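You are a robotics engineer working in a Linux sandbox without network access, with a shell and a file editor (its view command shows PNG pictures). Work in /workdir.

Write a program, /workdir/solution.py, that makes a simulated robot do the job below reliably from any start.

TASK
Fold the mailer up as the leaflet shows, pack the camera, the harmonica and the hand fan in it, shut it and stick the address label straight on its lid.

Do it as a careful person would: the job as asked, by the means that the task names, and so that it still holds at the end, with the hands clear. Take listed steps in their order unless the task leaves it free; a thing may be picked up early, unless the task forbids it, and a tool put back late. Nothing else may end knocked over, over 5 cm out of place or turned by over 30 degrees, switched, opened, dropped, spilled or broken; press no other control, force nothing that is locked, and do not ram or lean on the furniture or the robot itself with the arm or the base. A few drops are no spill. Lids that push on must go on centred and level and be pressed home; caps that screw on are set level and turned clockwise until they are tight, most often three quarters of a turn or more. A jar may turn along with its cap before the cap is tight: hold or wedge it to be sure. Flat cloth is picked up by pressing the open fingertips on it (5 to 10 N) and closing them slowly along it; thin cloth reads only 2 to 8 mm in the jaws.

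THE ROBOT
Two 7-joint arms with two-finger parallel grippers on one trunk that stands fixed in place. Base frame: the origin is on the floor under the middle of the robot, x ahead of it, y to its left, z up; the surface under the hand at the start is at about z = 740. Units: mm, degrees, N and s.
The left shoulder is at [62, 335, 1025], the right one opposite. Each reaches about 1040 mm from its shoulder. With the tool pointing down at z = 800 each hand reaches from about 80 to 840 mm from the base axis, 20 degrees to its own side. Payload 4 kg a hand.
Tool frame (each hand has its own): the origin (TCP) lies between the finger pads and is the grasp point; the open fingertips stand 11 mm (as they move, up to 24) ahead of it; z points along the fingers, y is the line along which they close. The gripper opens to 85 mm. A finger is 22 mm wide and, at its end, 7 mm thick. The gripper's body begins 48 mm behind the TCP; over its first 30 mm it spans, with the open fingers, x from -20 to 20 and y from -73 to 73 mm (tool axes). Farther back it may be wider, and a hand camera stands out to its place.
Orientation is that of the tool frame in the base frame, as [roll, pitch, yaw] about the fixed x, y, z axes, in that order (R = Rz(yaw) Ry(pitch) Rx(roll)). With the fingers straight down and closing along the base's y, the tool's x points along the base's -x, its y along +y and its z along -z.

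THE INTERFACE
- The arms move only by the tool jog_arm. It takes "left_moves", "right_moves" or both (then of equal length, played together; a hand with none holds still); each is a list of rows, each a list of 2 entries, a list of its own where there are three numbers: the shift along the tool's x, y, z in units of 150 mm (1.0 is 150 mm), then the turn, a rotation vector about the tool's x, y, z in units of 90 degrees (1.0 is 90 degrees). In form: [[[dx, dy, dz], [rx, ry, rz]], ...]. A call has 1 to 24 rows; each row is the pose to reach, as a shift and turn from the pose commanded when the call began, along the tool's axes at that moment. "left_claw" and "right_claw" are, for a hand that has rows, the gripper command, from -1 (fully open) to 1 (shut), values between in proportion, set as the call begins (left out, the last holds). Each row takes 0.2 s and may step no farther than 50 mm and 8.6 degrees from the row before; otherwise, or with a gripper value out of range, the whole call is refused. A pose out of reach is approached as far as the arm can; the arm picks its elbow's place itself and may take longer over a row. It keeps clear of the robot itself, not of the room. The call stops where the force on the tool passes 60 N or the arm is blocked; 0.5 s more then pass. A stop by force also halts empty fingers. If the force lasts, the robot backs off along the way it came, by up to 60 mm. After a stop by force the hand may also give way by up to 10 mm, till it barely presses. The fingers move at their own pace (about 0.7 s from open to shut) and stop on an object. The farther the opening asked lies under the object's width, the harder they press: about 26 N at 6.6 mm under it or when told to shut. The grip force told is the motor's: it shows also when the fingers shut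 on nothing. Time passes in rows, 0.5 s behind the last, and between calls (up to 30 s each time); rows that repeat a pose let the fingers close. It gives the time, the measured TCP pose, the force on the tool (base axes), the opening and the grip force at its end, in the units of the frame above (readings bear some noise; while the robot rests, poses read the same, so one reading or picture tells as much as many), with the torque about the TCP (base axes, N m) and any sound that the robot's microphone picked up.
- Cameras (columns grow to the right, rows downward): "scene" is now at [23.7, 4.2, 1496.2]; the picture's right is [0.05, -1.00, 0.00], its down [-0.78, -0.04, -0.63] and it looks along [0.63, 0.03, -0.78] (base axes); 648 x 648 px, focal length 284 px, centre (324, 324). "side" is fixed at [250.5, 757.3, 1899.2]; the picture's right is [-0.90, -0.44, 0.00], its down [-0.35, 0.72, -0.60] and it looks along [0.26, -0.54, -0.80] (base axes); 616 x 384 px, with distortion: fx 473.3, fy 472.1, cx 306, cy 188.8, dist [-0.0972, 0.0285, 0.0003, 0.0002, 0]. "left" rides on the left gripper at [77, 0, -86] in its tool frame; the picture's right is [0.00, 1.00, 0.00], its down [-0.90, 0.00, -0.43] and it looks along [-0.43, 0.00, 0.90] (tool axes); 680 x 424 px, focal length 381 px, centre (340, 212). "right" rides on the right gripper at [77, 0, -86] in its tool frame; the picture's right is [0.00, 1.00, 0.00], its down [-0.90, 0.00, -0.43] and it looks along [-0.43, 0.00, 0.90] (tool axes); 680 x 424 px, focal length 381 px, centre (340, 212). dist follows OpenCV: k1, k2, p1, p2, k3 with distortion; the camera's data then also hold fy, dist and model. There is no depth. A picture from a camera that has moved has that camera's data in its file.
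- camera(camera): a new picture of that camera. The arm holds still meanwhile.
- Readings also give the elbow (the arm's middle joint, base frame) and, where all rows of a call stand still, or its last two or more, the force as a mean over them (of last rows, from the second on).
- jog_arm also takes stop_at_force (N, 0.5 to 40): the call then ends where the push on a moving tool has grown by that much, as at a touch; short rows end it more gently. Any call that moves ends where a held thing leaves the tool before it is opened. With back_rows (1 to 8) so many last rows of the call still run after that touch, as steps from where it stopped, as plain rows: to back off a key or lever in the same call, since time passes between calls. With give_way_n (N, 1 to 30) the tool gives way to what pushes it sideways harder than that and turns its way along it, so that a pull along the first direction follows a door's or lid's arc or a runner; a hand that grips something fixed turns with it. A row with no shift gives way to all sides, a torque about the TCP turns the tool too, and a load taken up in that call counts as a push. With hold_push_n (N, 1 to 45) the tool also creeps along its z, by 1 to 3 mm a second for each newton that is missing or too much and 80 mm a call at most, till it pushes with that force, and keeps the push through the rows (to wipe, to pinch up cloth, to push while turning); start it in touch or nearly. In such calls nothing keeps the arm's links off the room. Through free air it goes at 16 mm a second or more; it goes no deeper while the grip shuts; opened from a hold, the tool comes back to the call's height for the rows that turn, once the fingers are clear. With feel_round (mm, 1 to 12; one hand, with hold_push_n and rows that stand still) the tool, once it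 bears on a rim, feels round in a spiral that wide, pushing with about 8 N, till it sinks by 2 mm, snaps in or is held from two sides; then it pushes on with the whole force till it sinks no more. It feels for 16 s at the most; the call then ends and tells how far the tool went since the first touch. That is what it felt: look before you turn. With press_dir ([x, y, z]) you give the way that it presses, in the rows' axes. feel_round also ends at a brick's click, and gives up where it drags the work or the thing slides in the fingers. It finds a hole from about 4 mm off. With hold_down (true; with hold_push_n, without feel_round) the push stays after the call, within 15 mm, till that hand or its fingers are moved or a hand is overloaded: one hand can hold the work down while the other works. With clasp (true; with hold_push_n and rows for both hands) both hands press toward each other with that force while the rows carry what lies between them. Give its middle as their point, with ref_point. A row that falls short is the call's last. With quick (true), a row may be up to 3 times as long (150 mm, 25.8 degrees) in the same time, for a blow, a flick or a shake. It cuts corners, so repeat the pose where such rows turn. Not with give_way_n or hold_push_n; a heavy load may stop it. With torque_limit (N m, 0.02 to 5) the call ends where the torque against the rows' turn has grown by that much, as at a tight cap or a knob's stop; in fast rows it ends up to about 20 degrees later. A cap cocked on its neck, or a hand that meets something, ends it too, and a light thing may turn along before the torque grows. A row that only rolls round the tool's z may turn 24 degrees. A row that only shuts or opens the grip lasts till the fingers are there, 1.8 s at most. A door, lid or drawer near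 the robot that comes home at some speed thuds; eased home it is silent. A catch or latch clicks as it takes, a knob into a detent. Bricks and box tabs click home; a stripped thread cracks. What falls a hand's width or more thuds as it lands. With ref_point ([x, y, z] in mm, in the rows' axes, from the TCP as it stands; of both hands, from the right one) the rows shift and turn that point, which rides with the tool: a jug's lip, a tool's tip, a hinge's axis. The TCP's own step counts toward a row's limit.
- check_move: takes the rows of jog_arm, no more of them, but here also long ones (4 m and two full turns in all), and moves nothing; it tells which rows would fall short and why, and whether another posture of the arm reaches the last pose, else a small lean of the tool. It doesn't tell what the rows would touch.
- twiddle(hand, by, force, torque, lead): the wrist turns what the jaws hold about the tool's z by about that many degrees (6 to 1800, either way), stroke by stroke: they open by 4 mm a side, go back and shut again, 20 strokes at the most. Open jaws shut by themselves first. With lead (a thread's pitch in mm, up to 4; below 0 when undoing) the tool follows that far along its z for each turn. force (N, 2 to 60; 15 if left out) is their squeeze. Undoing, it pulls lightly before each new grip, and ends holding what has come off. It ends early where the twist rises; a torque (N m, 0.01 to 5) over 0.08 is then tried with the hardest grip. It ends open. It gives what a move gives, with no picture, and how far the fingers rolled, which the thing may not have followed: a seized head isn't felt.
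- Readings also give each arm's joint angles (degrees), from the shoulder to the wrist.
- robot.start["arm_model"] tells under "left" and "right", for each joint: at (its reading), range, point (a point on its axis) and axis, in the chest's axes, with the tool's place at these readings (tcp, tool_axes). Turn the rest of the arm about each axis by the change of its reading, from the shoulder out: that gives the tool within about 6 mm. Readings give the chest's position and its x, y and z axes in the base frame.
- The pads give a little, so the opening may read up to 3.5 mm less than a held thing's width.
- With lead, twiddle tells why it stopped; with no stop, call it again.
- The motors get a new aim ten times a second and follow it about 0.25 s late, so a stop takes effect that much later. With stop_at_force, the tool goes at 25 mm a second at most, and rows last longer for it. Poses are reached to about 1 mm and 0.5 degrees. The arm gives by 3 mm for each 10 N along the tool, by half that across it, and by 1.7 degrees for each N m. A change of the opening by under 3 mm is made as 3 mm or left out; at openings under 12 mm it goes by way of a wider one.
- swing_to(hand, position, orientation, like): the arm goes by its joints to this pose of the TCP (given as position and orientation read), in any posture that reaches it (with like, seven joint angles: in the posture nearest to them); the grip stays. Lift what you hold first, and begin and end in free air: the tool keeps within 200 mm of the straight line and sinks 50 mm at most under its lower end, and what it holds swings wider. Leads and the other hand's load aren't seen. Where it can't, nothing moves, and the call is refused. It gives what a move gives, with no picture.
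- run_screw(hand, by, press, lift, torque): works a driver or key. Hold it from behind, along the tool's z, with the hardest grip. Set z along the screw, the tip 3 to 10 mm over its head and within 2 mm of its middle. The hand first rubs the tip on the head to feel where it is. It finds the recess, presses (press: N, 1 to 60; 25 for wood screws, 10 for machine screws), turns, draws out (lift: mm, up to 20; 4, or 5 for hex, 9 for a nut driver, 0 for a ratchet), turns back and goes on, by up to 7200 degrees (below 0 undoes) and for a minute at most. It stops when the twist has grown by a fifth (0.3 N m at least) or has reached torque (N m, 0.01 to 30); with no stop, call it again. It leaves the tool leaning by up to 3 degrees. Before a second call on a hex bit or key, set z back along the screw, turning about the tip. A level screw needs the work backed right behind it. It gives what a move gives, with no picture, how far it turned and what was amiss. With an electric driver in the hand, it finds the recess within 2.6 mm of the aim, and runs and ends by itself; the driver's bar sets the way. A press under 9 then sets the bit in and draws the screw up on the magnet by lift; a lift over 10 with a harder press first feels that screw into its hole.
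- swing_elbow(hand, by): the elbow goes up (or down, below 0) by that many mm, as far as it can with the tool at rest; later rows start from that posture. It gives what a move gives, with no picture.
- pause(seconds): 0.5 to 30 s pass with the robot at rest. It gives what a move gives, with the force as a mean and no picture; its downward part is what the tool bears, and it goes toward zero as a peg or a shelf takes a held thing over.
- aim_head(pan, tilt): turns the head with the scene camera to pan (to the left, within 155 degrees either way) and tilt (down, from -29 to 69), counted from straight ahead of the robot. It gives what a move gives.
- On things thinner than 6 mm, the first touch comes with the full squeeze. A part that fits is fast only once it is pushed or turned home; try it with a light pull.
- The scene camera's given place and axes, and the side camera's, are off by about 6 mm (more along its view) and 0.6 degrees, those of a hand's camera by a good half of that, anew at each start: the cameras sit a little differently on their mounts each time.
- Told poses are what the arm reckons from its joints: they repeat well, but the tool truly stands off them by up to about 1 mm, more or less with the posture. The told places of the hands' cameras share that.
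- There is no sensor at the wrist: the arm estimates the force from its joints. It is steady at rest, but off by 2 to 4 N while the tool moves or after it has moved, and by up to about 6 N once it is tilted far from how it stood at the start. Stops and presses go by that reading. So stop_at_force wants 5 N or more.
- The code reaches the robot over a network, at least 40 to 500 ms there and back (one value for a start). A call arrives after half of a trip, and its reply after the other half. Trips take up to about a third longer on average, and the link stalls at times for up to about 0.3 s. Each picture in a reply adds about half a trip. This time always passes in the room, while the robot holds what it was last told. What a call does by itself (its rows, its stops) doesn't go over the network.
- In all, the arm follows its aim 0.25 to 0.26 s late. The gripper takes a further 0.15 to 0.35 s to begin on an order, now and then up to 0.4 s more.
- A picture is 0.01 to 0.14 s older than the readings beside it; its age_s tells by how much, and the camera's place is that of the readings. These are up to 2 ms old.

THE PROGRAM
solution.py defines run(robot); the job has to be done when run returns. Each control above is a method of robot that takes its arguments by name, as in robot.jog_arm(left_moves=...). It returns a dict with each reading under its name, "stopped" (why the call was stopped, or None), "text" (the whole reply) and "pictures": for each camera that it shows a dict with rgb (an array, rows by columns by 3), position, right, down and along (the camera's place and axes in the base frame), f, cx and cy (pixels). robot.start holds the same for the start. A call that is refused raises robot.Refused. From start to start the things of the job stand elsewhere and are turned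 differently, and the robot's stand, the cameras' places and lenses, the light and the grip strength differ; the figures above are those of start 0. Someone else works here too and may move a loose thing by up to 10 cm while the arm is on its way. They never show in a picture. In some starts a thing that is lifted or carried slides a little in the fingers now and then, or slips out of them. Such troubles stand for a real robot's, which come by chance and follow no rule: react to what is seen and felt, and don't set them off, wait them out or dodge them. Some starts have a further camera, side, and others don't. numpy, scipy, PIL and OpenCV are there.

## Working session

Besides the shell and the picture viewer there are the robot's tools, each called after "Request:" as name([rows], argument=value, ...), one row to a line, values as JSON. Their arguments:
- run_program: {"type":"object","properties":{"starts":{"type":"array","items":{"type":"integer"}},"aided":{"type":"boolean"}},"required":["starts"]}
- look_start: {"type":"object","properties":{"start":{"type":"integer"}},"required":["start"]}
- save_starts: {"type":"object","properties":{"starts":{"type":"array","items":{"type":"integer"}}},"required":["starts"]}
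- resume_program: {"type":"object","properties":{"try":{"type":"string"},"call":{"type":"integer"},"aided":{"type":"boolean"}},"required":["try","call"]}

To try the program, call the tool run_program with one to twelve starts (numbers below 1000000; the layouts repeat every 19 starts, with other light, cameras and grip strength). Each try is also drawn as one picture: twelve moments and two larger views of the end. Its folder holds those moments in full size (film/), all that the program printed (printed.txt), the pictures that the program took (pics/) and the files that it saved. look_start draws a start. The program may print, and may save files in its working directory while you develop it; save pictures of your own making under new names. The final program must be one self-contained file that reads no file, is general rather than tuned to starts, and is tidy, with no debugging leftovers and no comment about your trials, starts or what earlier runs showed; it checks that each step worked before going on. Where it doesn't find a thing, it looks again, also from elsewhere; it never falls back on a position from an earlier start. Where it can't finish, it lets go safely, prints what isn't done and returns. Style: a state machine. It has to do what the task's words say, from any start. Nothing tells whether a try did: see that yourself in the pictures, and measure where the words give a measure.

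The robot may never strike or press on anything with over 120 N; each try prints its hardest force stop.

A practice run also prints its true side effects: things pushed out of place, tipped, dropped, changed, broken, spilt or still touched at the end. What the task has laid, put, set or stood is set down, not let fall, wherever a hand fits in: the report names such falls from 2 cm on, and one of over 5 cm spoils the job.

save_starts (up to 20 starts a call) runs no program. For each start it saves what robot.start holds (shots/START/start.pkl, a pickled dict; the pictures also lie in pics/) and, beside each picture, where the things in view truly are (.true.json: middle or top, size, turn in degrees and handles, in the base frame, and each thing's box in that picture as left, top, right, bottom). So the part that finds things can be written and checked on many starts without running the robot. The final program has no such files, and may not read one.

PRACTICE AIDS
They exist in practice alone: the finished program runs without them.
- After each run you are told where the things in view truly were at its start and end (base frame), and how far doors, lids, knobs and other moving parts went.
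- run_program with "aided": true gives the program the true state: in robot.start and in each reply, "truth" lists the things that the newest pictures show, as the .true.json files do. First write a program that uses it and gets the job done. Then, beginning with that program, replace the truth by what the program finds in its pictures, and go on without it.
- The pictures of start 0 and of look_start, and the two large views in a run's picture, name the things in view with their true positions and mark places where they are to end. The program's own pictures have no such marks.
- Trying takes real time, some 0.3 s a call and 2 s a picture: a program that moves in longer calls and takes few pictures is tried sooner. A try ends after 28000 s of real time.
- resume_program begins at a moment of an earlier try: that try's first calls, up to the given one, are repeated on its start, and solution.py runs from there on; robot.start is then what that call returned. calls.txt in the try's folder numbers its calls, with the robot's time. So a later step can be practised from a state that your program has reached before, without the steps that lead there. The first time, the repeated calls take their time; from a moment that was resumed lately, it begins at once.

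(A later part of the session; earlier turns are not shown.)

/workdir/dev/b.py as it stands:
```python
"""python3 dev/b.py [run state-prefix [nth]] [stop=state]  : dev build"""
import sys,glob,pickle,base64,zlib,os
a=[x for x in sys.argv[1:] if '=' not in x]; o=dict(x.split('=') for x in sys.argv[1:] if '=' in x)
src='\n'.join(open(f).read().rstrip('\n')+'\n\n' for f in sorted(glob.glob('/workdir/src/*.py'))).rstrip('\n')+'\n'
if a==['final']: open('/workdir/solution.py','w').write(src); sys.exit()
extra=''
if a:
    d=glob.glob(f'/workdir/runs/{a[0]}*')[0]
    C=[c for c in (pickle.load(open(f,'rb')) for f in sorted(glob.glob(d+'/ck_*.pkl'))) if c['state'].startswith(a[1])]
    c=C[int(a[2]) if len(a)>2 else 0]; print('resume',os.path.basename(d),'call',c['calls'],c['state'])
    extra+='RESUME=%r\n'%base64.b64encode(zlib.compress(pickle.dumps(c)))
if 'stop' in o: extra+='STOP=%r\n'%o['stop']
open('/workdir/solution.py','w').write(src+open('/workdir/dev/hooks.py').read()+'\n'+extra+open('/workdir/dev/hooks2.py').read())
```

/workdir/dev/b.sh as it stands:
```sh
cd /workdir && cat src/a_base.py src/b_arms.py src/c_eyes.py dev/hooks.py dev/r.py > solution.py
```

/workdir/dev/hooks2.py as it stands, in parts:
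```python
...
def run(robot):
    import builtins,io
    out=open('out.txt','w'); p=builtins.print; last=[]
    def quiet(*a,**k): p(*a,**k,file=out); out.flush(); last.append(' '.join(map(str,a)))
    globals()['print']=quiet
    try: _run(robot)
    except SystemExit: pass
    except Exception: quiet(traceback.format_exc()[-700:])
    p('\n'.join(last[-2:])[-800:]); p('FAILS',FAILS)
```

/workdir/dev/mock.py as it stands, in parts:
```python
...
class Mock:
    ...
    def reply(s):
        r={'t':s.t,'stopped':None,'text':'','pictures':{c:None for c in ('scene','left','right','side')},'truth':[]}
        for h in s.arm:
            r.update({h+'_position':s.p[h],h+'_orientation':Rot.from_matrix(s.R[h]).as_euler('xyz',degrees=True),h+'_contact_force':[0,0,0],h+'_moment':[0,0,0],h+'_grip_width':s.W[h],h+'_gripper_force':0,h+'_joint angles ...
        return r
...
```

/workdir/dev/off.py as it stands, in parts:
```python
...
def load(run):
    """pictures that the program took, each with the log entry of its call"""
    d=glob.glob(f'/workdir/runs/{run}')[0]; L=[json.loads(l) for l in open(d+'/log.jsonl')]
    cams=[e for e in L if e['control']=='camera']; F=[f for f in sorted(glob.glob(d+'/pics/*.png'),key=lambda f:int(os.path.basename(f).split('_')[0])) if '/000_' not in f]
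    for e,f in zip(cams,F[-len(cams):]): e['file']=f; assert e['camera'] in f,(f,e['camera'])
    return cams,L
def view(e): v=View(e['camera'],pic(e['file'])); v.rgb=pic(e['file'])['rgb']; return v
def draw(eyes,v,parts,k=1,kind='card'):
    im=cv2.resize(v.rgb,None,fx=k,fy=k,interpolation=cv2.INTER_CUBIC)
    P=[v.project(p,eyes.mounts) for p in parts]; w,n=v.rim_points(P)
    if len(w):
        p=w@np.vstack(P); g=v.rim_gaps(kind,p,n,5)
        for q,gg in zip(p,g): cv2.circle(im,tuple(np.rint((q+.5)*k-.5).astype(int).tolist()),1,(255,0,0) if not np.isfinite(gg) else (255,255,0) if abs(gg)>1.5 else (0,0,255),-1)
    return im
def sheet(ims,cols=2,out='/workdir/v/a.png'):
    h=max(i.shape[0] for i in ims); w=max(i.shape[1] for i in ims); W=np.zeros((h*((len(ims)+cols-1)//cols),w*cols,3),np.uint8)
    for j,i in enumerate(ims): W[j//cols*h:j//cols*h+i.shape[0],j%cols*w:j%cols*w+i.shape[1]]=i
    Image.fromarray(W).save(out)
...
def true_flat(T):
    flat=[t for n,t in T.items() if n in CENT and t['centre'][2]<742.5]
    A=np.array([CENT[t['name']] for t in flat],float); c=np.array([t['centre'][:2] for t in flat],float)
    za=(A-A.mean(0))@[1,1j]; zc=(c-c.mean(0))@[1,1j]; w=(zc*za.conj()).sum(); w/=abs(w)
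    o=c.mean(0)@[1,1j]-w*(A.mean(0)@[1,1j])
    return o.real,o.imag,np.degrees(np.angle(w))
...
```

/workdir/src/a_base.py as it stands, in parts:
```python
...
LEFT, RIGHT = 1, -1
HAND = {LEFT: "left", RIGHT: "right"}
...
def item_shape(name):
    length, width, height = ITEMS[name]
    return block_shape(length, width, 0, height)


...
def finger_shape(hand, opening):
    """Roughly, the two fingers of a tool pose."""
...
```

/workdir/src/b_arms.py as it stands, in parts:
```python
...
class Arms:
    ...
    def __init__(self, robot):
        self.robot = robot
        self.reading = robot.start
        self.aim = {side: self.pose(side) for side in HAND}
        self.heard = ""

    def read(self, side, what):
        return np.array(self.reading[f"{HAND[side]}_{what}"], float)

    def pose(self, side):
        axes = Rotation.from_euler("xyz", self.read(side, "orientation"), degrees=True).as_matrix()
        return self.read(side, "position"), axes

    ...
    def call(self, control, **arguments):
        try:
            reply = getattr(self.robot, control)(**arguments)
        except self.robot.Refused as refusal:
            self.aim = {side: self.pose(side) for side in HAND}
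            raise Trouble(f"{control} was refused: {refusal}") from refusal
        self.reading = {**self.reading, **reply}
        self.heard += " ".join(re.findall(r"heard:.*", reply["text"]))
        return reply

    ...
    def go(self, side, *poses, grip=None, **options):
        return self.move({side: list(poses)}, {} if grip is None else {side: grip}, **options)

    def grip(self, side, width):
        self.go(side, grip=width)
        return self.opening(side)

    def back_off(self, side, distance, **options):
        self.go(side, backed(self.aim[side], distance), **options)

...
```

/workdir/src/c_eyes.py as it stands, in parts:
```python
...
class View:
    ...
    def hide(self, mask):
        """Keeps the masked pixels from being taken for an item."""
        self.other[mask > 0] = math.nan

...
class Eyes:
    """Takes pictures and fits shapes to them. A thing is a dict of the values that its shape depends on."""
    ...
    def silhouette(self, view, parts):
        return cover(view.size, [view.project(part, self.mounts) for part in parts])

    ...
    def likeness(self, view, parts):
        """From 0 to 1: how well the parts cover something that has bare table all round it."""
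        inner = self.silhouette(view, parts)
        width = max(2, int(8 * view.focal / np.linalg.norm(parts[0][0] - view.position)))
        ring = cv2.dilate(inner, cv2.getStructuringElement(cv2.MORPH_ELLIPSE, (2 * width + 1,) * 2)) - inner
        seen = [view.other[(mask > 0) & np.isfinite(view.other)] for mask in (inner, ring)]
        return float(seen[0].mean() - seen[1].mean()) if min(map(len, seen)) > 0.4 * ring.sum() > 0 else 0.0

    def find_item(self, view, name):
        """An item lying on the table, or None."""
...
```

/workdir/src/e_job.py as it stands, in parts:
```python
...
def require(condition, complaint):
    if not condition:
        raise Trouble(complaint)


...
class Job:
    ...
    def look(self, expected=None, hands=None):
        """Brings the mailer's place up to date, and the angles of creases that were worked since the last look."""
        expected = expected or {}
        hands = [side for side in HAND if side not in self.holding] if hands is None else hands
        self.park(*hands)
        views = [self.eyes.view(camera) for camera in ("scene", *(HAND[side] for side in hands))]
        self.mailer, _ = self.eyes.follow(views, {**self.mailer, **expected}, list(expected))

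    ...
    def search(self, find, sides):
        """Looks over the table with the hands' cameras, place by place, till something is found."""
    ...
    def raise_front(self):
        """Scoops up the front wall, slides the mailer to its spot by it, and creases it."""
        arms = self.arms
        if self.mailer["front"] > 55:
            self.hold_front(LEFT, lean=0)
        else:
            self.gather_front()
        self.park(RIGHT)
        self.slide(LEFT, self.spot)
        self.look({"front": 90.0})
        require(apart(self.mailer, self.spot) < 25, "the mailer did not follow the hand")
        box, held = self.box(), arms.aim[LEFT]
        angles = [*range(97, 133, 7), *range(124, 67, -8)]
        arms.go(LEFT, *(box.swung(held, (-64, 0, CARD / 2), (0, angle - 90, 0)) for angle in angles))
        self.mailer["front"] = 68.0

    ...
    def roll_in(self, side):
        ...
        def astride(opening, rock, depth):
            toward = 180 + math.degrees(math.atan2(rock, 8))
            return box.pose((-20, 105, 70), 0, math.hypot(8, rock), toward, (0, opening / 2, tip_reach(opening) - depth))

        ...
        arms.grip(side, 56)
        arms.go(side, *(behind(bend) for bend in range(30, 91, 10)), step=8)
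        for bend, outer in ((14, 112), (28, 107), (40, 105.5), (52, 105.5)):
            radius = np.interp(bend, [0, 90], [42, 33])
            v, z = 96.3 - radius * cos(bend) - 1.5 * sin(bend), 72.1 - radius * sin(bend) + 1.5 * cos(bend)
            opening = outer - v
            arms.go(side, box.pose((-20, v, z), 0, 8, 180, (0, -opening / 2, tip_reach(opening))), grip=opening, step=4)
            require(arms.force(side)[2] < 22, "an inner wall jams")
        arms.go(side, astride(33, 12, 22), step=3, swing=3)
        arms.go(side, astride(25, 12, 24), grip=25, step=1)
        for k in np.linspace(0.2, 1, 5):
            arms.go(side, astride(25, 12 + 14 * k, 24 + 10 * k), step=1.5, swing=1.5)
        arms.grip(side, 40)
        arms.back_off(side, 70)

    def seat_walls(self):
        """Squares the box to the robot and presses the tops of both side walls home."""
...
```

Request:
resume_program(try="061_start18", call=151, aided=true)

```text
start 18: the program ran to its end; ended at 513 s after 116 calls; force stops 0; side effects: none; picture: runs/062_start18/film.png
truly, at the start (base frame, mm): mailer middle [478.0, 45.0, 741.0], turned -92.0 degrees; camera middle [452.0, -350.0, 750.0], turned 123.0 degrees; mailer inside top [482.0, 45.0, 743.0], turned -92.0 degrees; harmonica middle [566.0, -276.0, 749.0], turned -61.0 degrees; hand fan middle [787.0, -295.0, 748.0], turned 117.0 degrees; address label middle [469.0, 398.0, 815.0], turned -85.0 degrees; mailer left wall top middle [485.0, 220.0, 741.0], turned to 0.0 degrees (shut 90.0, open 0.0); mailer left outer wall middle [484.0, 183.0, 741.0], turned to 0.0 degrees (shut 90.0, open 0.0); mailer left inner wall middle [487.0, 258.0, 741.0], turned to 0.0 degrees (shut 90.0, open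 0.0); mailer right inner wall middle [470.0, -168.0, 741.0], turned to 0.0 degrees (shut 90.0, open 0.0); mailer left back ear middle [580.0, 170.0, 741.0], turned to 0.0 degrees (shut 90.0, open 0.0); mailer right wall top middle [471.0, -131.0, 741.0], turned to 0.0 degrees (shut 90.0, open 0.0); mailer left front ear middle [386.0, 177.0, 741.0], turned to -0.0 degrees (shut 90.0, open 0.0); label feeder middle [507.0, 401.0, 777.0], turned -85.0 degrees; mailer right outer wall middle [473.0, -93.0, 741.0], turned to 0.0 degrees (shut 90.0, open 0.0); mailer back wall middle [577.0, 41.0, 741.0], turned to -0.0 degrees (shut 90.0, open 0.0)
truly, at the end (base frame, mm): mailer middle [411.0, -5.0, 741.0], turned -92.0 degrees; camera middle [452.0, -350.0, 750.0], turned 123.0 degrees; mailer inside top [415.0, -5.0, 743.0], turned -92.0 degrees; harmonica middle [573.0, -276.0, 749.0], turned -68.0 degrees; hand fan middle [787.0, -295.0, 748.0], turned 117.0 degrees; address label middle [469.0, 398.0, 815.0], turned -85.0 degrees; mailer right lid wing middle [507.0, -127.0, 868.0], turned to 5.0 degrees (shut 90.0, open 0.0); mailer left lid wing middle [518.0, 109.0, 868.0], turned to 0.8 degrees (shut 90.0, open 0.0); mailer left inner wall middle [416.0, 118.0, 819.0], turned to 37.9 degrees (shut 90.0, open 0.0); mailer left wall top middle [417.0, 145.0, 794.0], turned to 58.0 degrees (shut 90.0, open 0.0); mailer tuck flap middle [542.0, -10.0, 956.0], turned to -0.5 degrees (shut 90.0, open 0.0); mailer right inner wall middle [403.0, -216.0, 765.0], turned to 1.0 degrees (shut 90.0, open 0.0); mailer right back ear middle [455.0, -117.0, 781.0], turned to 70.3 degrees (shut 90.0, open 0.0); mailer right wall top middle [404.0, -179.0, 756.0], turned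 to 1.0 degrees (shut 90.0, open 0.0); mailer left back ear middle [463.0, 102.0, 781.0], turned to 70.7 degrees (shut 90.0, open 0.0); mailer left outer wall middle [416.0, 122.0, 766.0], turned to 45.8 degrees (shut 90.0, open 0.0)
truly, parts that move: mailer left wall top turns from 90 (shut) to 0 (open) degrees: 0 at the start, -1.2 to 98.2 on the way, 58 at the end; mailer left outer wall turns from 90 (shut) to 0 (open) degrees: 0 at the start, 0 to 90.3 on the way, 45.8 at the end; mailer left inner wall turns from 90 (shut) to 0 (open) degrees: 0 at the start, 0 to 64.1 on the way, 37.9 at the end; mailer right inner wall turns from 90 (shut) to 0 (open) degrees: 0 at the start, 0 to 5.4 on the way, 1 at the end; mailer left back ear turns from 90 (shut) to 0 (open) degrees: 0 at the start, -2.8 to 90 on the way, 70.7 at the end; mailer right wall top turns from 90 (shut) to 0 (open) degrees: 0 at the start, 0 to 6.2 on the way, 1 at the end; mailer left front ear turns from 90 (shut) to 0 (open) degrees: -0 at the start, -78.4 to 168.5 on the way, 90.3 at the end; mailer right outer wall turns from 90 (shut) to 0 (open) degrees: 0 at the start, 0 to 86.6 on the way, 3.2 at the end
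  #267 [412 -2 -2.2] err 1 3 -0 back=73 RfE=88(95) LbE=71 RbE=67(70) Rwing=5 Louter=46 Router=12 Ltop=52(58) Rtop=15(1) Linner=48(38) Rinner=-14(1)
Stopped because an inner wall jams. Not done: lock the left wall, lock the right wall, press the walls home, pack the camera, pack the harmonica, pack the hand fan, fold the right wing, fold the left wing, fold the tuck flap, shut the lid, peel the label, stick the label on, find the things, make room, raise the front wall, raise the back wall, set the front wall upright, fold the right ears in, fold the left ears in, raise the left wall, raise the right wall.
FAILS ['lock the left wall: an inner wall is not locked', 'lock the left wall: an inner wall jams', 'lock the left wall: an inner wall jams']
```

```bash
cd /workdir && python3 dev/lg.py 062 170 187 back,Louter,Ltop,Linner
```

```text
170 jog L(-20 112 123) w0.0 f(-2 3 -1) R(75 -67 176) w3.2 f(2 -3 23) M(-1 -3 2 0) Linner=4 Ltop=4 Louter=85 
171 jog L(-21 114 127) w56.0 f(-1 3 -1) M(-2 -3 2 0) Linner=6 Ltop=7 Louter=90 
172 jog L(-20 86 76) w56.4 f(-1 -0 3) M(-2 -3 1 0) Ltop=76 Linner=12 Louter=89 
173 jog L(-20 84 65) w56.0 f(-2 1 3) M(-2 -3 1 0) Ltop=90 Linner=11 Louter=90 
174 jog L(-20 84 57) w46.3 f(-1 1 3) M(-2 -3 1 0) Ltop=98 Linner=16 Louter=88 
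175 jog L(-20 84 50) w39.6 f(-1 -2 3) M(-2 -3 1 0) Ltop=98 Linner=28 Louter=89 
176 jog L(-20 87 45) w33.2 f(-2 -4 1) M(-2 -3 2 0) Ltop=98 Linner=40 Louter=89 
177 jog L(-18 92 46) w33.2 f(-3 -2 1) M(-2 -3 1 0) Ltop=98 Linner=48 Louter=89 
178 jog L(-18 96 45) w26.0 f(-0 -1 1) R(74 -67 176) w3.2 f(-0 -1 0) M(-2 -2 2 0) Ltop=98 Linner=60 Louter=89 stopped in row 5 (left hand): the held thing left the tool; the commanded pose is now the measured one
179 jog L(-17 97 45) w26.0 f(-3 -1 2) M(-3 -2 1 -1) Ltop=98 Linner=60 Louter=89 
180 jog L(-16 99 44) w26.5 f(-3 -0 4) M(-3 -1 1 -1) Ltop=98 Linner=64 Louter=89 
181 jog L(-16 99 44) w27.6 f(-4 -3 8) M(-3 -1 1 -1) Ltop=98 Linner=64 Louter=89 
182 jog L(-16 99 44) w28.8 f(-3 -4 13) M(-3 -1 1 -1) Ltop=98 Linner=64 Louter=89 
183 jog L(-16 99 45) w29.5 f(-6 -5 19) M(-2 -1 1 -1) Ltop=98 Linner=64 Louter=89 
184 jog L(-16 100 46) w30.4 f(-8 -7 22) M(-2 -1 1 -1) Ltop=98 Linner=64 Louter=89 
185 jog L(-17 98 47) w40.0 f(-0 -1 0) M(-4 -2 2 -1) Ltop=92 Linner=61 Louter=89 
186 jog L(-13 105 36) w46.1 f(-2 -13 22) R(72 -63 176) w3.6 f(-1 5 1) M(-5 6 1 -3) Ltop=98 Linner=64 Louter=89 back=86 
187 jog L(-23 86 84) w39.6 f(0 0 0) R(73 -67 175) w2.8 f(-0 -1 0) M(-12 -1 2 0) Linner=42 Ltop=67 Louter=74 stopped in row 2 (left hand): the held thing left the tool; the commanded pose is now the measured one
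```

```bash
cd /workdir && python3 - <<'E'
s=open('src/e_job.py').read()
old=s[s.index("        arms.go(side, astride(33, 12, 22)"):s.index("        arms.grip(side, 40)\n        arms.back_off(side, 70)\n\n    def seat_walls")]
new='''        arms.go(side, astride(39, 5, 40), grip=39, step=4, swing=3)
        arms.go(side, astride(28, 5, 38), grip=28, step=1)
        arms.go(side, astride(18, 5, 35), grip=18, step=1)
        for k in np.linspace(0.33, 1, 3):
            arms.go(side, astride(18, 5 + 19 * k, 35 - 9 * k), step=1.5, swing=2)
        for k in np.linspace(0.2, 1, 5):
            arms.go(side, astride(18, 24 - 17 * k, 26 + 14 * k), step=1, swing=1.5)
'''
s=s.replace(old,new)
open('src/e_job.py','w').write(s)
s=open('src/b_arms.py').read()
s=s.replace('''                self.aim = {side: self.pose(side) for side in HAND}
                if "left the tool" in stopped and not carrying:
                    row = int(re.search(r"row (\\d+)", stopped + " row 1").group(1))
                    ways = {side: path[row - 1:] or path[-1:] for side, path in paths.items()}
''','''                ways = {side: [aim] for side, aim in self.aim.items()}
                self.aim = {side: self.pose(side) for side in HAND}
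                if "left the tool" in stopped and not carrying:
                    row = int(re.search(r"row (\\d+)", stopped + " row 1").group(1))
                    ways.update({side: path[row - 1:] or path[-1:] for side, path in paths.items()})
''')
open('src/b_arms.py','w').write(s)
s=open('dev/b.py').read()
s=s.replace("if 'stop' in o:","extra+='TRIES=%s\\n'%o.get('tries',3)\nif o.get('tries')=='1': extra+='Job.recover=lambda s:None\\n'\nif 'stop' in o:")
open('dev/b.py','w').write(s)
s=open('dev/hooks2.py').read()
s=s.replace("p('\\n'.join(last[-2:])[-800:])","p('\\n'.join(l[:130] if l.startswith('Stopped') else l for l in last[-2:])[-800:])")
open('dev/hooks2.py','w').write(s)
E
python3 dev/b.py 061 "lock the left" "stop=pack the camera" tries=1
```

```text
resume 061_start18 call 151 lock the left wall
```

Request:
resume_program(try="061_start18", call=151, aided=true)

```text
start 18: the program ran to its end; ended at 482 s after 101 calls; force stops 0; side effects: none; picture: runs/063_start18/film.png
truly, at the start (base frame, mm): mailer middle [478.0, 45.0, 741.0], turned -92.0 degrees; camera middle [452.0, -350.0, 750.0], turned 123.0 degrees; mailer inside top [482.0, 45.0, 743.0], turned -92.0 degrees; harmonica middle [566.0, -276.0, 749.0], turned -61.0 degrees; hand fan middle [787.0, -295.0, 748.0], turned 117.0 degrees; address label middle [469.0, 398.0, 815.0], turned -85.0 degrees; mailer left wall top middle [485.0, 220.0, 741.0], turned to 0.0 degrees (shut 90.0, open 0.0); mailer left outer wall middle [484.0, 183.0, 741.0], turned to 0.0 degrees (shut 90.0, open 0.0); mailer left inner wall middle [487.0, 258.0, 741.0], turned to 0.0 degrees (shut 90.0, open 0.0); mailer right inner wall middle [470.0, -168.0, 741.0], turned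 to 0.0 degrees (shut 90.0, open 0.0); mailer left back ear middle [580.0, 170.0, 741.0], turned to 0.0 degrees (shut 90.0, open 0.0); mailer right wall top middle [471.0, -131.0, 741.0], turned to 0.0 degrees (shut 90.0, open 0.0); mailer left front ear middle [386.0, 177.0, 741.0], turned to -0.0 degrees (shut 90.0, open 0.0); label feeder middle [507.0, 401.0, 777.0], turned -85.0 degrees; mailer right outer wall middle [473.0, -93.0, 741.0], turned to 0.0 degrees (shut 90.0, open 0.0); mailer back wall middle [577.0, 41.0, 741.0], turned to -0.0 degrees (shut 90.0, open 0.0)
truly, at the end (base frame, mm): mailer middle [461.0, 7.0, 741.0], turned -90.0 degrees; camera middle [452.0, -350.0, 750.0], turned 123.0 degrees; mailer inside top [465.0, 7.0, 743.0], turned -90.0 degrees; harmonica middle [573.0, -276.0, 749.0], turned -68.0 degrees; hand fan middle [787.0, -295.0, 748.0], turned 117.0 degrees; address label middle [469.0, 398.0, 815.0], turned -85.0 degrees; mailer right lid wing middle [538.0, -111.0, 873.0], turned to 5.1 degrees (shut 90.0, open 0.0); mailer left lid wing middle [541.0, 125.0, 872.0], turned to 0.8 degrees (shut 90.0, open 0.0); mailer tuck flap middle [563.0, 7.0, 962.0], turned to -0.3 degrees (shut 90.0, open 0.0); mailer right wall top middle [461.0, -93.0, 810.0], turned to 93.2 degrees (shut 90.0, open 0.0); mailer left wall top middle [462.0, 108.0, 811.0], turned to 87.1 degrees (shut 90.0, open 0.0); mailer right outer wall middle [461.0, -96.0, 776.0], turned to 89.6 degrees (shut 90.0, open 0.0); mailer left outer wall middle [462.0, 111.0, 776.0], turned to 89.6 degrees (shut 90.0, open 0.0); mailer lid middle [541.0, 7.0, 871.0], turned to -12.7 degrees (shut 90.0, open 0.0); mailer right inner wall middle [461.0, -89.0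, 776.0], turned to 86.2 degrees (shut 90.0, open 0.0); mailer left front ear middle [427.0, 108.0, 775.0], turned to 89.6 degrees (shut 90.0, open 0.0)
truly, parts that move: mailer left wall top turns from 90 (shut) to 0 (open) degrees: 0 at the start, 0 to 98.1 on the way, 87.1 at the end; mailer left outer wall turns from 90 (shut) to 0 (open) degrees: 0 at the start, 0 to 90.4 on the way, 89.6 at the end; mailer left inner wall turns from 90 (shut) to 0 (open) degrees: 0 at the start, 0 to 109 on the way, 92.3 at the end; mailer right inner wall turns from 90 (shut) to 0 (open) degrees: 0 at the start, 0 to 110.3 on the way, 86.2 at the end; mailer left back ear turns from 90 (shut) to 0 (open) degrees: 0 at the start, 0 to 90 on the way, 89.6 at the end; mailer right wall top turns from 90 (shut) to 0 (open) degrees: 0 at the start, 0 to 99.4 on the way, 93.2 at the end; mailer left front ear turns from 90 (shut) to 0 (open) degrees: -0 at the start, -0 to 94.4 on the way, 89.6 at the end; mailer right outer wall turns from 90 (shut) to 0 (open) degrees: 0 at the start, 0 to 90.4 on the way, 89.6 at the end
  #252 [462 10 -0.1] err 1 3 -0 lid=-12 Rwing=5 Rtop=90(93) Rinner=90(86)
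pack the camera #252 t481
FAILS []
```

```bash
cd /workdir && python3 dev/lg.py 063 170 260 back,Louter,Ltop,Linner,LfE,Router,Rtop,Rinner | cut -c1-200
```

```text
170 jog L(-20 112 124) w0.0 f(-2 4 -1) M(-1 -3 2 0) Linner=4 Ltop=4 Louter=85 LfE=94 
171 jog L(-21 114 128) w56.0 f(-2 3 -2) M(-1 -3 2 0) Linner=6 Ltop=7 Louter=90 LfE=94 
172 jog L(-20 86 76) w56.4 f(-1 1 3) M(-1 -3 1 0) Ltop=76 Linner=12 LfE=94 Louter=89 
173 jog L(-21 84 65) w56.0 f(-0 2 2) M(-1 -3 1 0) Ltop=90 Linner=11 LfE=94 Louter=90 
174 jog L(-20 84 56) w46.3 f(-0 1 3) M(-1 -3 1 0) Ltop=98 Linner=17 LfE=94 Louter=88 
175 jog L(-20 84 50) w40.0 f(-1 -3 3) M(-1 -3 1 0) Ltop=98 Linner=27 LfE=93 Louter=89 
176 jog L(-20 88 44) w33.6 f(-3 -4 2) M(-1 -3 1 0) Ltop=98 Linner=41 LfE=91 Louter=89 
177 jog L(-15 89 30) w39.6 f(-2 -1 1) M(-1 -3 2 0) Linner=52 Ltop=98 Louter=89 LfE=90 back=91 
178 jog L(-15 92 32) w28.4 f(-2 -0 -1) R(74 -68 176) w3.2 f(0 -3 3) M(-2 -2 2 -1) Ltop=98 Linner=60 Louter=89 LfE=90 stopped in row 7 (left hand): the held thing left the tool; the commanded pose is n
179 jog R(74 -68 176) w3.2 f(4 -2 23) M(-2 -2 2 -1) Ltop=98 Linner=62 Louter=89 LfE=90 
180 jog L(-15 96 34) w21.1 f(1 -5 -5) R(74 -68 176) w3.2 f(4 -4 25) M(-3 -1 3 -1) Ltop=84 Linner=84 Louter=89 LfE=90 
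181 jog L(-15 100 37) w21.1 f(-0 -4 -4) M(-4 -1 3 0) Ltop=73 Linner=99 Louter=89 LfE=90 
182 jog L(-15 103 39) w20.4 f(1 -5 -3) M(-4 -1 4 0) Ltop=69 Linner=109 Louter=90 LfE=90 
183 jog L(-16 105 42) w22.0 f(-0 -4 -3) M(-4 -1 5 0) Ltop=71 Linner=109 Louter=90 LfE=90 
184 jog L(-16 105 40) w21.1 f(-1 -4 -1) R(73 -67 175) w3.2 f(3 -1 24) M(-4 0 3 -1) Ltop=71 Linner=109 Louter=90 LfE=90 
185 jog L(-16 105 37) w19.2 f(-0 -4 -1) R(72 -66 175) w3.2 f(2 -1 22) M(-4 0 2 -1) Ltop=72 Linner=108 Louter=90 LfE=90 
186 jog L(-15 105 35) w18.1 f(-0 -1 2) M(-4 0 2 -1) Ltop=80 Linner=100 Louter=90 LfE=90 heard: click, click 
187 jog L(-15 103 32) w17.6 f(-1 -1 1) R(72 -66 176) w3.2 f(-0 -1 2) M(-5 0 2 0) Ltop=80 Linner=99 Louter=90 LfE=90 stopped in row 3 (left hand): the held thing left the tool; the commanded pose is no
188 jog R(73 -66 175) w2.8 f(2 -0 24) M(-5 -1 2 0) Ltop=80 Linner=99 Louter=90 LfE=90 
189 jog L(-15 101 30) w17.6 f(-1 1 -1) M(-6 -1 2 0) Linner=99 Ltop=80 Louter=90 LfE=90 
190 jog L(-15 101 32) w40.5 f(-0 1 -1) M(-6 -1 2 0) Linner=99 Ltop=80 Louter=90 LfE=90 
191 jog L(-25 92 100) w40.5 f(-2 0 -1) M(-6 -2 2 0) Ltop=80 Linner=99 LfE=90 Louter=90 
192 jog L(-7 216 300) w0.0 f(-1 -0 -1) M(-6 -2 2 0) back=90 Rinner=1 Rtop=1 Router=34 
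195 jog L(-65 49 81) w40.0 f(-3 2 0) M(-1 -2 2 -0) Ltop=80 LfE=90 Linner=99 Louter=90 
196 jog L(-65 49 43) w40.0 f(-1 2 0) M(-1 -2 2 -0) LfE=90 Ltop=80 Linner=99 Louter=90 back=90 
197 jog L(-65 48 42) w2.8 f(-1 2 0) M(-1 -2 2 -0) LfE=90 Ltop=80 Linner=99 Louter=90 back=90 
198 jog M(-2 -2 2 -0) LfE=90 Ltop=80 Linner=99 Louter=90 back=90 
199 jog L(-65 48 42) w2.8 f(-3 -1 -2) R(101 -69 170) w2.8 f(2 -0 2) M(-2 -3 2 -0) LfE=90 Ltop=81 Linner=98 Louter=90 back=87 
200 jog L(-65 48 42) w2.8 f(-1 1 -2) R(101 -73 173) w60.1 f(-1 -3 0) M(-1 -2 2 -0) LfE=90 Ltop=81 Linner=98 Louter=90 back=87 
201 jog R(116 -130 211) w60.1 f(-1 -2 1) M(-1 -2 2 -0) LfE=90 Ltop=81 Linner=98 Louter=90 back=87 
202 jog R(-44 -212 301) w0.0 f(-0 -4 2) M(-1 -2 2 -0) LfE=90 Ltop=81 Linner=98 Louter=90 back=87 
205 jog R(-6 -258 75) w0.0 f(-1 -2 2) M(-0 -3 2 -0) LfE=90 Ltop=81 Linner=98 Louter=90 Rinner=1 Rtop=1 back=87 Router=34 
206 jog R(-7 -216 48) w0.0 f(0 -1 2) M(-0 -3 2 -0) Rinner=1 LfE=90 Rtop=1 Ltop=81 Linner=98 Louter=90 Router=34 
207 jog R(-20 -113 124) w0.0 f(-2 -2 0) M(-0 -3 2 -0) Rinner=4 LfE=90 Ltop=81 Linner=98 Rtop=4 Louter=90 Router=87 
208 jog R(-20 -115 127) w56.4 f(0 -3 -2) M(-0 -3 3 -0) Rinner=8 LfE=90 Ltop=81 Rtop=9 Linner=98 Louter=90 Router=90 
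209 jog R(-20 -86 76) w56.8 f(-1 -0 2) M(-0 -3 2 -0) Rtop=75 Rinner=12 LfE=90 Router=90 Ltop=81 Linner=98 Louter=90 
210 jog R(-20 -85 64) w56.8 f(0 -1 3) M(-0 -3 2 -0) Rtop=90 Rinner=11 LfE=90 Router=90 Ltop=81 Linner=98 Louter=90 
211 jog R(-20 -85 57) w45.6 f(0 -0 6) M(-0 -3 2 -0) Rtop=98 Rinner=14 LfE=90 Router=89 Ltop=81 Linner=98 Louter=90 
212 jog R(-20 -87 51) w39.6 f(-0 -1 2) M(-0 -2 2 -0) Rtop=99 Rinner=24 Router=90 LfE=90 Ltop=81 Linner=98 Louter=90 stopped in row 2 (right hand): the held thing left the tool; the commanded pose is n
213 jog R(-20 -87 51) w39.6 f(-1 -3 6) M(-0 -2 1 -0) Rtop=99 Rinner=24 Router=90 LfE=90 Ltop=81 Linner=98 Louter=90 
214 jog R(-19 -90 46) w32.3 f(-1 -0 -0) M(-0 -2 2 1) Rtop=99 Rinner=38 Router=90 LfE=90 Ltop=81 Linner=98 Louter=90 stopped in row 2 (right hand): the held thing left the tool; the commanded pose is n
215 jog L(-64 49 42) w2.8 f(-2 4 -3) R(-19 -90 46) w32.1 f(0 -2 3) M(-0 -2 2 1) Rtop=99 Rinner=38 Router=90 LfE=90 Ltop=81 Linner=98 Louter=90 
216 jog R(-14 -90 30) w40.0 f(-2 -2 4) M(1 -3 2 -0) Rinner=47 Rtop=99 Router=90 LfE=90 Ltop=81 Linner=98 Louter=90 
217 jog R(-15 -94 31) w29.5 f(-0 0 -0) M(1 -3 2 1) Rinner=57 Rtop=99 Router=90 LfE=90 Ltop=81 Linner=98 Louter=90 
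218 jog L(-63 47 43) w2.8 f(-3 -1 -0) R(-15 -98 35) w22.8 f(-1 2 1) M(1 -5 4 -0) Rtop=88 Rinner=76 Router=90 LfE=90 Ltop=81 Linner=98 Louter=90 
219 jog L(-63 48 43) w2.8 f(-3 1 3) R(-15 -100 39) w25.6 f(-1 5 2) M(1 -5 5 -0) Rtop=88 Rinner=76 Router=90 LfE=90 Ltop=81 Linner=98 Louter=90 
220 jog L(-63 48 43) w2.8 f(-3 -2 5) R(-15 -104 42) w24.4 f(-1 2 4) M(1 -5 5 -0) Rtop=75 Rinner=96 Router=90 LfE=90 Ltop=81 Linner=98 Louter=90 
221 jog L(-64 49 43) w3.2 f(-2 1 5) R(-17 -108 43) w22.4 f(0 -0 2) M(-0 -4 5 -0) Rtop=69 Rinner=110 Router=90 LfE=90 Ltop=81 Linner=98 Louter=90 
222 jog L(-63 49 43) w2.8 f(-2 2 2) R(-15 -107 40) w20.4 f(-1 2 3) M(-0 -3 3 -0) Rtop=70 Rinner=110 Router=90 LfE=90 Ltop=81 Linner=98 Louter=90 
223 jog L(-63 49 42) w2.8 f(-1 3 -1) R(-15 -106 38) w18.8 f(0 -0 3) M(-0 -2 2 -0) Rtop=78 Rinner=102 Router=90 LfE=90 Ltop=81 Linner=98 Louter=90 
224 jog R(-15 -105 36) w18.1 f(-1 -0 2) M(-0 -2 2 1) Rtop=80 Rinner=100 Router=90 LfE=90 Ltop=81 Linner=98 Louter=90 heard: click, click stopped in row 3 (right hand): the held thing left the tool; th
225 jog R(-15 -105 35) w18.1 f(-1 -1 4) M(1 -2 2 1) Rtop=80 Rinner=100 Router=90 LfE=90 Ltop=81 Linner=98 Louter=90 
226 jog R(-15 -104 33) w18.1 f(-2 -2 0) M(-0 -2 2 1) Rtop=80 Rinner=100 Router=90 LfE=90 Ltop=81 Linner=98 Louter=90 
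227 jog R(-14 -101 31) w18.1 f(0 -3 4) M(1 -2 2 1) Rinner=99 Rtop=80 Router=90 LfE=90 Ltop=81 Linner=98 Louter=90 
228 jog L(-64 47 41) w2.8 f(-1 1 -1) R(-14 -101 31) w40.0 f(1 1 1) M(-0 -3 2 1) Rinner=99 Router=90 Rtop=80 LfE=90 Ltop=81 Linner=98 Louter=90 
229 jog R(-25 -92 100) w40.0 f(-0 2 0) M(1 -3 2 1) LfE=90 Rtop=80 Ltop=81 Linner=98 Louter=90 Rinner=99 Router=90 
230 jog R(-45 -212 300) w0.0 f(0 -2 2) M(-0 -3 2 1) LfE=90 Ltop=81 Linner=98 Louter=90 back=89 
233 jog L(-48 53 42) w2.8 f(-3 2 -2) M(11 -3 2 -6) LfE=90 Ltop=81 Linner=98 Louter=90 back=89 
234 jog L(-47 55 44) w44.8 f(-1 1 -1) M(10 -3 1 -6) LfE=90 Ltop=81 Linner=98 Louter=90 back=89 
235 jog L(-42 98 99) w44.8 f(-2 -1 -2) M(10 -3 1 -6) Ltop=81 LfE=90 Linner=98 Louter=90 back=89 Rtop=80 
236 jog L(8 216 300) w0.0 f(-1 -0 -1) M(10 -3 1 -6) Ltop=81 Rtop=80 Louter=90 Router=90 Rinner=99 Linner=98 
240 jog L(0 99 120) w0.0 f(-1 0 -1) M(-1 -2 1 0) Ltop=81 Linner=98 Louter=90 LfE=90 back=89 
241 jog L(0 99 75) w0.0 f(-0 -0 1) M(-1 -2 1 0) Ltop=81 Linner=98 Louter=90 LfE=90 back=89 
242 jog L(1 98 71) w0.0 f(-4 3 22) M(0 -2 1 0) Ltop=87 Linner=92 Louter=90 LfE=90 back=89 
243 jog L(0 99 119) w0.0 f(-1 0 -2) M(0 -2 1 0) Ltop=87 Linner=92 Louter=90 LfE=90 back=89 
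244 jog L(-25 215 300) w0.0 f(-1 1 -2) M(0 -2 1 0) Rtop=80 Ltop=87 Router=90 Louter=90 Rinner=99 LfE=90 Linner=92 
245 jog R(-0 -99 120) w0.0 f(-1 -0 2) M(0 -2 1 0) Rtop=80 Rinner=99 Router=90 back=89 Ltop=87 
246 jog R(0 -98 76) w0.0 f(-0 -0 1) M(0 -2 1 0) Rtop=80 Rinner=99 Router=90 back=89 Ltop=87 
247 jog R(1 -98 71) w0.0 f(-6 -1 21) M(0 -2 1 0) Rtop=94 Rinner=86 Router=90 back=89 Ltop=87 
248 jog R(-1 -99 120) w0.0 f(-0 1 1) M(-1 -3 1 0) Rtop=93 Rinner=86 Router=90 back=89 Ltop=87 
249 jog R(-25 -215 300) w0.0 f(-2 -1 1) M(-1 -3 1 0) Rtop=93 Ltop=87 Router=90 Louter=90 Rinner=86 LfE=90 
```

```bash
cd /workdir && python3 - <<'E'
s=open('src/e_job.py').read()
old=s[s.index("        arms.go(side, astride(18, 5, 35), grip=18"):s.index("        arms.grip(side, 40)\n        arms.back_off(side, 70)\n\n    def seat_walls")]
new='''        clicks = arms.clicks
        for opening in (18, 14, 14):
            arms.go(side, astride(opening, 5, 35), grip=opening, step=1)
            arms.go(side, astride(opening, 24, 26), step=1.5, swing=2)
            arms.go(side, astride(opening, opening - 11, 40), step=1, swing=1.3)
            if arms.clicks >= clicks + 2:
                break
'''
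s=s.replace(old,new)
s=s.replace('self.look({"front": 90.0})\n        require(self.mailer["front"] > 78','self.look({"front": 90.0, ("front_ear", LEFT): -40.0, ("front_ear", RIGHT): -40.0})\n        require(self.mailer["front"] > 78')
open('src/e_job.py','w').write(s)
s=open('src/b_arms.py').read()
s=s.replace('self.heard = ""','self.clicks = 0').replace('''self.heard += " ".join(re.findall(r"heard:.*", reply["text"]))''','''self.clicks += " ".join(re.findall(r"heard:.*", reply["text"])).count("click")''')
open('src/b_arms.py','w').write(s)
E
cat dev/t_cal.py; python3 - <<'E'
exec(open('/workdir/dev/off.py').read())
cams,L=None,None
import glob,json
d='/workdir/runs/061_start18'
L=[json.loads(l) for l in open(d+'/log.jsonl')]
T={}
for e in L[:15]:
    for t in e.get('truth',[]): T[t['name']]=t
print(true_flat(T), T['mailer'])
c=pickle.load(open(d+'/ck_0015.pkl','rb')); print({k:c['job']['mailer'][k] for k in ('x','y','yaw')},c['job']['label'],c['job']['items']); print(np.round(list(c['mounts'].values()),2).reshape(3,6))
for n in ('address label','camera','harmonica','hand fan'): print(n,T[n]['centre'],T[n]['yaw'])
E
```

```text
exec(open('/workdir/dev/off.py').read())
R={}
for run in sys.argv[1:]:
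    cams,L=load(run); e,m,q,V=calibrated(cams); T={t['name']:t for c in cams[:5] for t in c['truth']}; x,y,yaw=true_flat(T)
    print(run,'%.1f %.1f %.2f q%.2f'%(m['x']-x,m['y']-y,m['yaw']-yaw,q),np.round(list(e.mounts.values()),1)[[2,8,14]])
    parts=mailer_shape(m); F=Frame.of(m)
    for v in V:
        P=[v.project(p,e.mounts) for p in parts]; w,n=v.rim_points(P); g=v.rim_gaps('card',w@np.vstack(P),n,5); W=w@np.vstack(parts)
        mm=g*np.linalg.norm(W-v.position,axis=1)/v.focal
        for ww,d,p in zip(w,mm,F.local(W)):
            if np.isfinite(d):
                C=F.local(np.vstack(parts))[np.nonzero(ww)[0]]; k=tuple(sorted((int(round(c[0])),int(round(abs(c[1])))) for c in C))
                R.setdefault(k,{}).setdefault(('s' if v.camera=='scene' else 'h')+('T' if p[2]>1.5 else 'B'),[]).append(d)
for k in sorted(R): print(k,' '.join('%s %.1f(%d)'%(c,np.median(d),len(d)) for c,d in sorted(R[k].items()) if len(d)>8))
sheet([draw(e,v,parts) for v in V[1:]])
(np.float64(478.22250006541543), np.float64(44.82825285685391), np.float64(-2.2666978456699414)) {'name': 'mailer', 'centre': [478.0, 45.0, 741.0], 'size': [206.0, 128.0, 3.0], 'yaw': -92.0, 'tilt': 0, 'foot_top_z': [740.0, 743.0]}
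{'x': np.float64(479.1659816134805), 'y': np.float64(47.164040263954355), 'yaw': np.float64(-2.176647065603241)} {'x': np.float64(467.2919717358541), 'y': np.float64(397.39430914109573), 'yaw': np.float64(4.8859324281730405)} {'camera': {'x': np.float64(452.7158615435366), 'y': np.float64(-349.98229116829094), 'yaw': np.float64(-55.45707564554918)}, 'harmonica': {'x': np.float64(565.959685641573), 'y': np.float64(-274.2256699900883), 'yaw': np.float64(-60.602719366553075)}, 'hand fan': {'x': np.float64(789.2788691632356), 'y': np.float64(-291.35574177443266), 'yaw': np.float64(-60.02447528954125)}}
[[-3.62 -2.43 -4.62 -0.18 -0.42  0.43]
 [ 1.49  0.24  6.59  0.17  0.2   0.09]
 [-2.77  1.44  3.62 -0.09  0.27  0.12]]
address label [469.0, 398.0, 815.0] -85.0
camera [452.0, -350.0, 750.0] 123.0
harmonica [566.0, -276.0, 749.0] -61.0
hand fan [787.0, -295.0, 748.0] 117.0
```

```bash
cd /workdir && python3 dev/b.py 063 "pack the camera" tries=1
```

```text
resume 063_start18 call 252 pack the camera
```

Request:
resume_program(try="063_start18", call=252, aided=true)

```text
start 18: the program ran to its end; ended at 528 s after 29 calls; force stops 0; side effects: none; picture: runs/064_start18/film.png
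truly, at the start (base frame, mm): mailer middle [478.0, 45.0, 741.0], turned -92.0 degrees; camera middle [452.0, -350.0, 750.0], turned 123.0 degrees; mailer inside top [482.0, 45.0, 743.0], turned -92.0 degrees; harmonica middle [566.0, -276.0, 749.0], turned -61.0 degrees; hand fan middle [787.0, -295.0, 748.0], turned 117.0 degrees; address label middle [469.0, 398.0, 815.0], turned -85.0 degrees; mailer left wall top middle [485.0, 220.0, 741.0], turned to 0.0 degrees (shut 90.0, open 0.0); mailer left outer wall middle [484.0, 183.0, 741.0], turned to 0.0 degrees (shut 90.0, open 0.0); mailer left inner wall middle [487.0, 258.0, 741.0], turned to 0.0 degrees (shut 90.0, open 0.0); mailer right inner wall middle [470.0, -168.0, 741.0], turned to 0.0 degrees (shut 90.0, open 0.0); mailer left back ear middle [580.0, 170.0, 741.0], turned to 0.0 degrees (shut 90.0, open 0.0); mailer right wall top middle [471.0, -131.0, 741.0], turned to 0.0 degrees (shut 90.0, open 0.0); mailer left front ear middle [386.0, 177.0, 741.0], turned to -0.0 degrees (shut 90.0, open 0.0); label feeder middle [507.0, 401.0, 777.0], turned -85.0 degrees; mailer right outer wall middle [473.0, -93.0, 741.0], turned to 0.0 degrees (shut 90.0, open 0.0); mailer back wall middle [577.0, 41.0, 741.0], turned to -0.0 degrees (shut 90.0, open 0.0)
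truly, at the end (base frame, mm): mailer middle [461.0, 7.0, 741.0], turned -90.0 degrees; camera middle [462.0, 34.0, 753.0], turned 179.0 degrees; mailer inside top [465.0, 7.0, 743.0], turned -90.0 degrees; harmonica middle [573.0, -276.0, 749.0], turned -68.0 degrees; hand fan middle [787.0, -295.0, 748.0], turned 117.0 degrees; address label middle [469.0, 398.0, 815.0], turned -85.0 degrees; mailer left lid wing middle [541.0, 125.0, 872.0], turned to 0.8 degrees (shut 90.0, open 0.0); mailer tuck flap middle [563.0, 7.0, 962.0], turned to -0.3 degrees (shut 90.0, open 0.0); mailer left wall top middle [462.0, 108.0, 811.0], turned to 87.1 degrees (shut 90.0, open 0.0); mailer right lid wing middle [538.0, -111.0, 873.0], turned to 5.1 degrees (shut 90.0, open 0.0); mailer left outer wall middle [462.0, 111.0, 776.0], turned to 89.6 degrees (shut 90.0, open 0.0); mailer left front ear middle [427.0, 108.0, 775.0], turned to 89.6 degrees (shut 90.0, open 0.0); mailer left inner wall middle [462.0, 104.0, 777.0], turned to 92.3 degrees (shut 90.0, open 0.0); mailer lid middle [541.0, 7.0, 871.0], turned to -12.7 degrees (shut 90.0, open 0.0); mailer left back ear middle [497.0, 107.0, 775.0], turned to 89.6 degrees (shut 90.0, open 0.0); label feeder middle [507.0, 401.0, 777.0], turned -85.0 degrees
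truly, parts that move: mailer left wall top turns from 90 (shut) to 0 (open) degrees: 0 at the start, 0 to 98.1 on the way, 87.1 at the end; mailer left outer wall turns from 90 (shut) to 0 (open) degrees: 0 at the start, 0 to 90.4 on the way, 89.6 at the end; mailer left inner wall turns from 90 (shut) to 0 (open) degrees: 0 at the start, 0 to 109 on the way, 92.3 at the end; mailer right inner wall turns from 90 (shut) to 0 (open) degrees: 0 at the start, 0 to 110.3 on the way, 86.2 at the end; mailer left back ear turns from 90 (shut) to 0 (open) degrees: 0 at the start, 0 to 90 on the way, 89.6 at the end; mailer right wall top turns from 90 (shut) to 0 (open) degrees: 0 at the start, 0 to 99.4 on the way, 93.2 at the end; mailer left front ear turns from 90 (shut) to 0 (open) degrees: -0 at the start, -0 to 94.4 on the way, 89.6 at the end; mailer right outer wall turns from 90 (shut) to 0 (open) degrees: 0 at the start, 0 to 90.4 on the way, 89.6 at the end
  TROUBLE #281 the harmonica does not stay where it was seen
Stopped because the harmonica does not stay where it was seen. Not done: pack the harmonica, pack the hand fan, fold the right win
FAILS ['pack the harmonica: the harmonica does not stay where it was seen']
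```

```bash
cd /workdir && cat runs/064*/out.txt | cut -c1-200
```

```text
pack the camera #252 t482
  #268 [462 10 -0.1] err 1 3 -0 lid=-12 Rwing=5 Rtop=90(93) Rinner=90(86)
pack the harmonica #268 t507
  TROUBLE #281 the harmonica does not stay where it was seen
Stopped because the harmonica does not stay where it was seen. Not done: pack the harmonica, pack the hand fan, fold the right wing, fold the left wing, fold the tuck flap, shut the lid, peel the labe
```

```bash
cd /workdir && ls runs/064*/pics | tr '\n' ' '; python3 - <<'E'
s=open('dev/off.py').read()
s=s.replace("""    for e,f in zip(cams,F[-len(cams):])""","""    F=[f for f in F if os.path.exists(f[:-4]+'.json')]
    for e,f in zip(cams,F[-len(cams):])""")
s+='''
def checkpoint(run,n):
    C=[pickle.load(open(f,'rb')) for f in sorted(glob.glob(f'/workdir/runs/{run}/ck_*.pkl'))]
    c=[c for c in C if c['calls']<=n][-1]; e=Eyes(None); e.mounts=c['mounts']; return e,c['job']
def hand_of(e,h): return np.array(e[h+'_position']),Rotation.from_euler('xyz',e[h+'_orientation'],degrees=True).as_matrix()
def seen(eyes,e):
    v=view(e)
    if e['camera']!='scene': v.hide(eyes.silhouette(v,finger_shape(hand_of(e,e['camera']),e[e['camera']+'_grip_width'])))
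    return v
def as_dict(pairs): return {(k if isinstance(k,str) else tuple(k)):v for k,v in pairs}
'''
open('dev/off.py','w').write(s)
E
python3 - <<'E'
exec(open('/workdir/dev/off.py').read())
cams,L=load('064*'); ims=[]
for e in cams:
    if e['n']>268:
        eyes,job=checkpoint('064*',e['n']); v=seen(eyes,e); it=eyes.find_item(v,'harmonica'); print(e['n'],it)
        t=[t for t in e['truth'] if t['name']=='harmonica']
        if t:
            p={'x':t[0]['centre'][0],'y':t[0]['centre'][1],'yaw':t[0]['yaw']}; print(p,eyes.likeness(v,item_shape('harmonica')(p)))
            if len(ims)<4: ims+=[draw(eyes,v,item_shape('harmonica')(p),kind='item'),np.dstack([np.nan_to_num(v.other,nan=.5)*255]*3).astype('u1')]
sheet(ims)
E
```

```text
295_right.json 295_right.png 297_right.json 297_right.png 310_scene.json 310_scene.png 311_left.json 311_left.png 312_right.json 312_right.png 314_right.json 314_right.png 316_right.json 316_right.png 318_right.json 318_right.png 321_right.json 321_right.png 323_right.json 323_right.png 325_right.json 325_right.png Traceback (most recent call last):
  File "<stdin>", line 5, in <module>
  File "<string>", line 45, in seen
  File "<string>", line 42, in hand_of
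KeyError: 'right_position'
```

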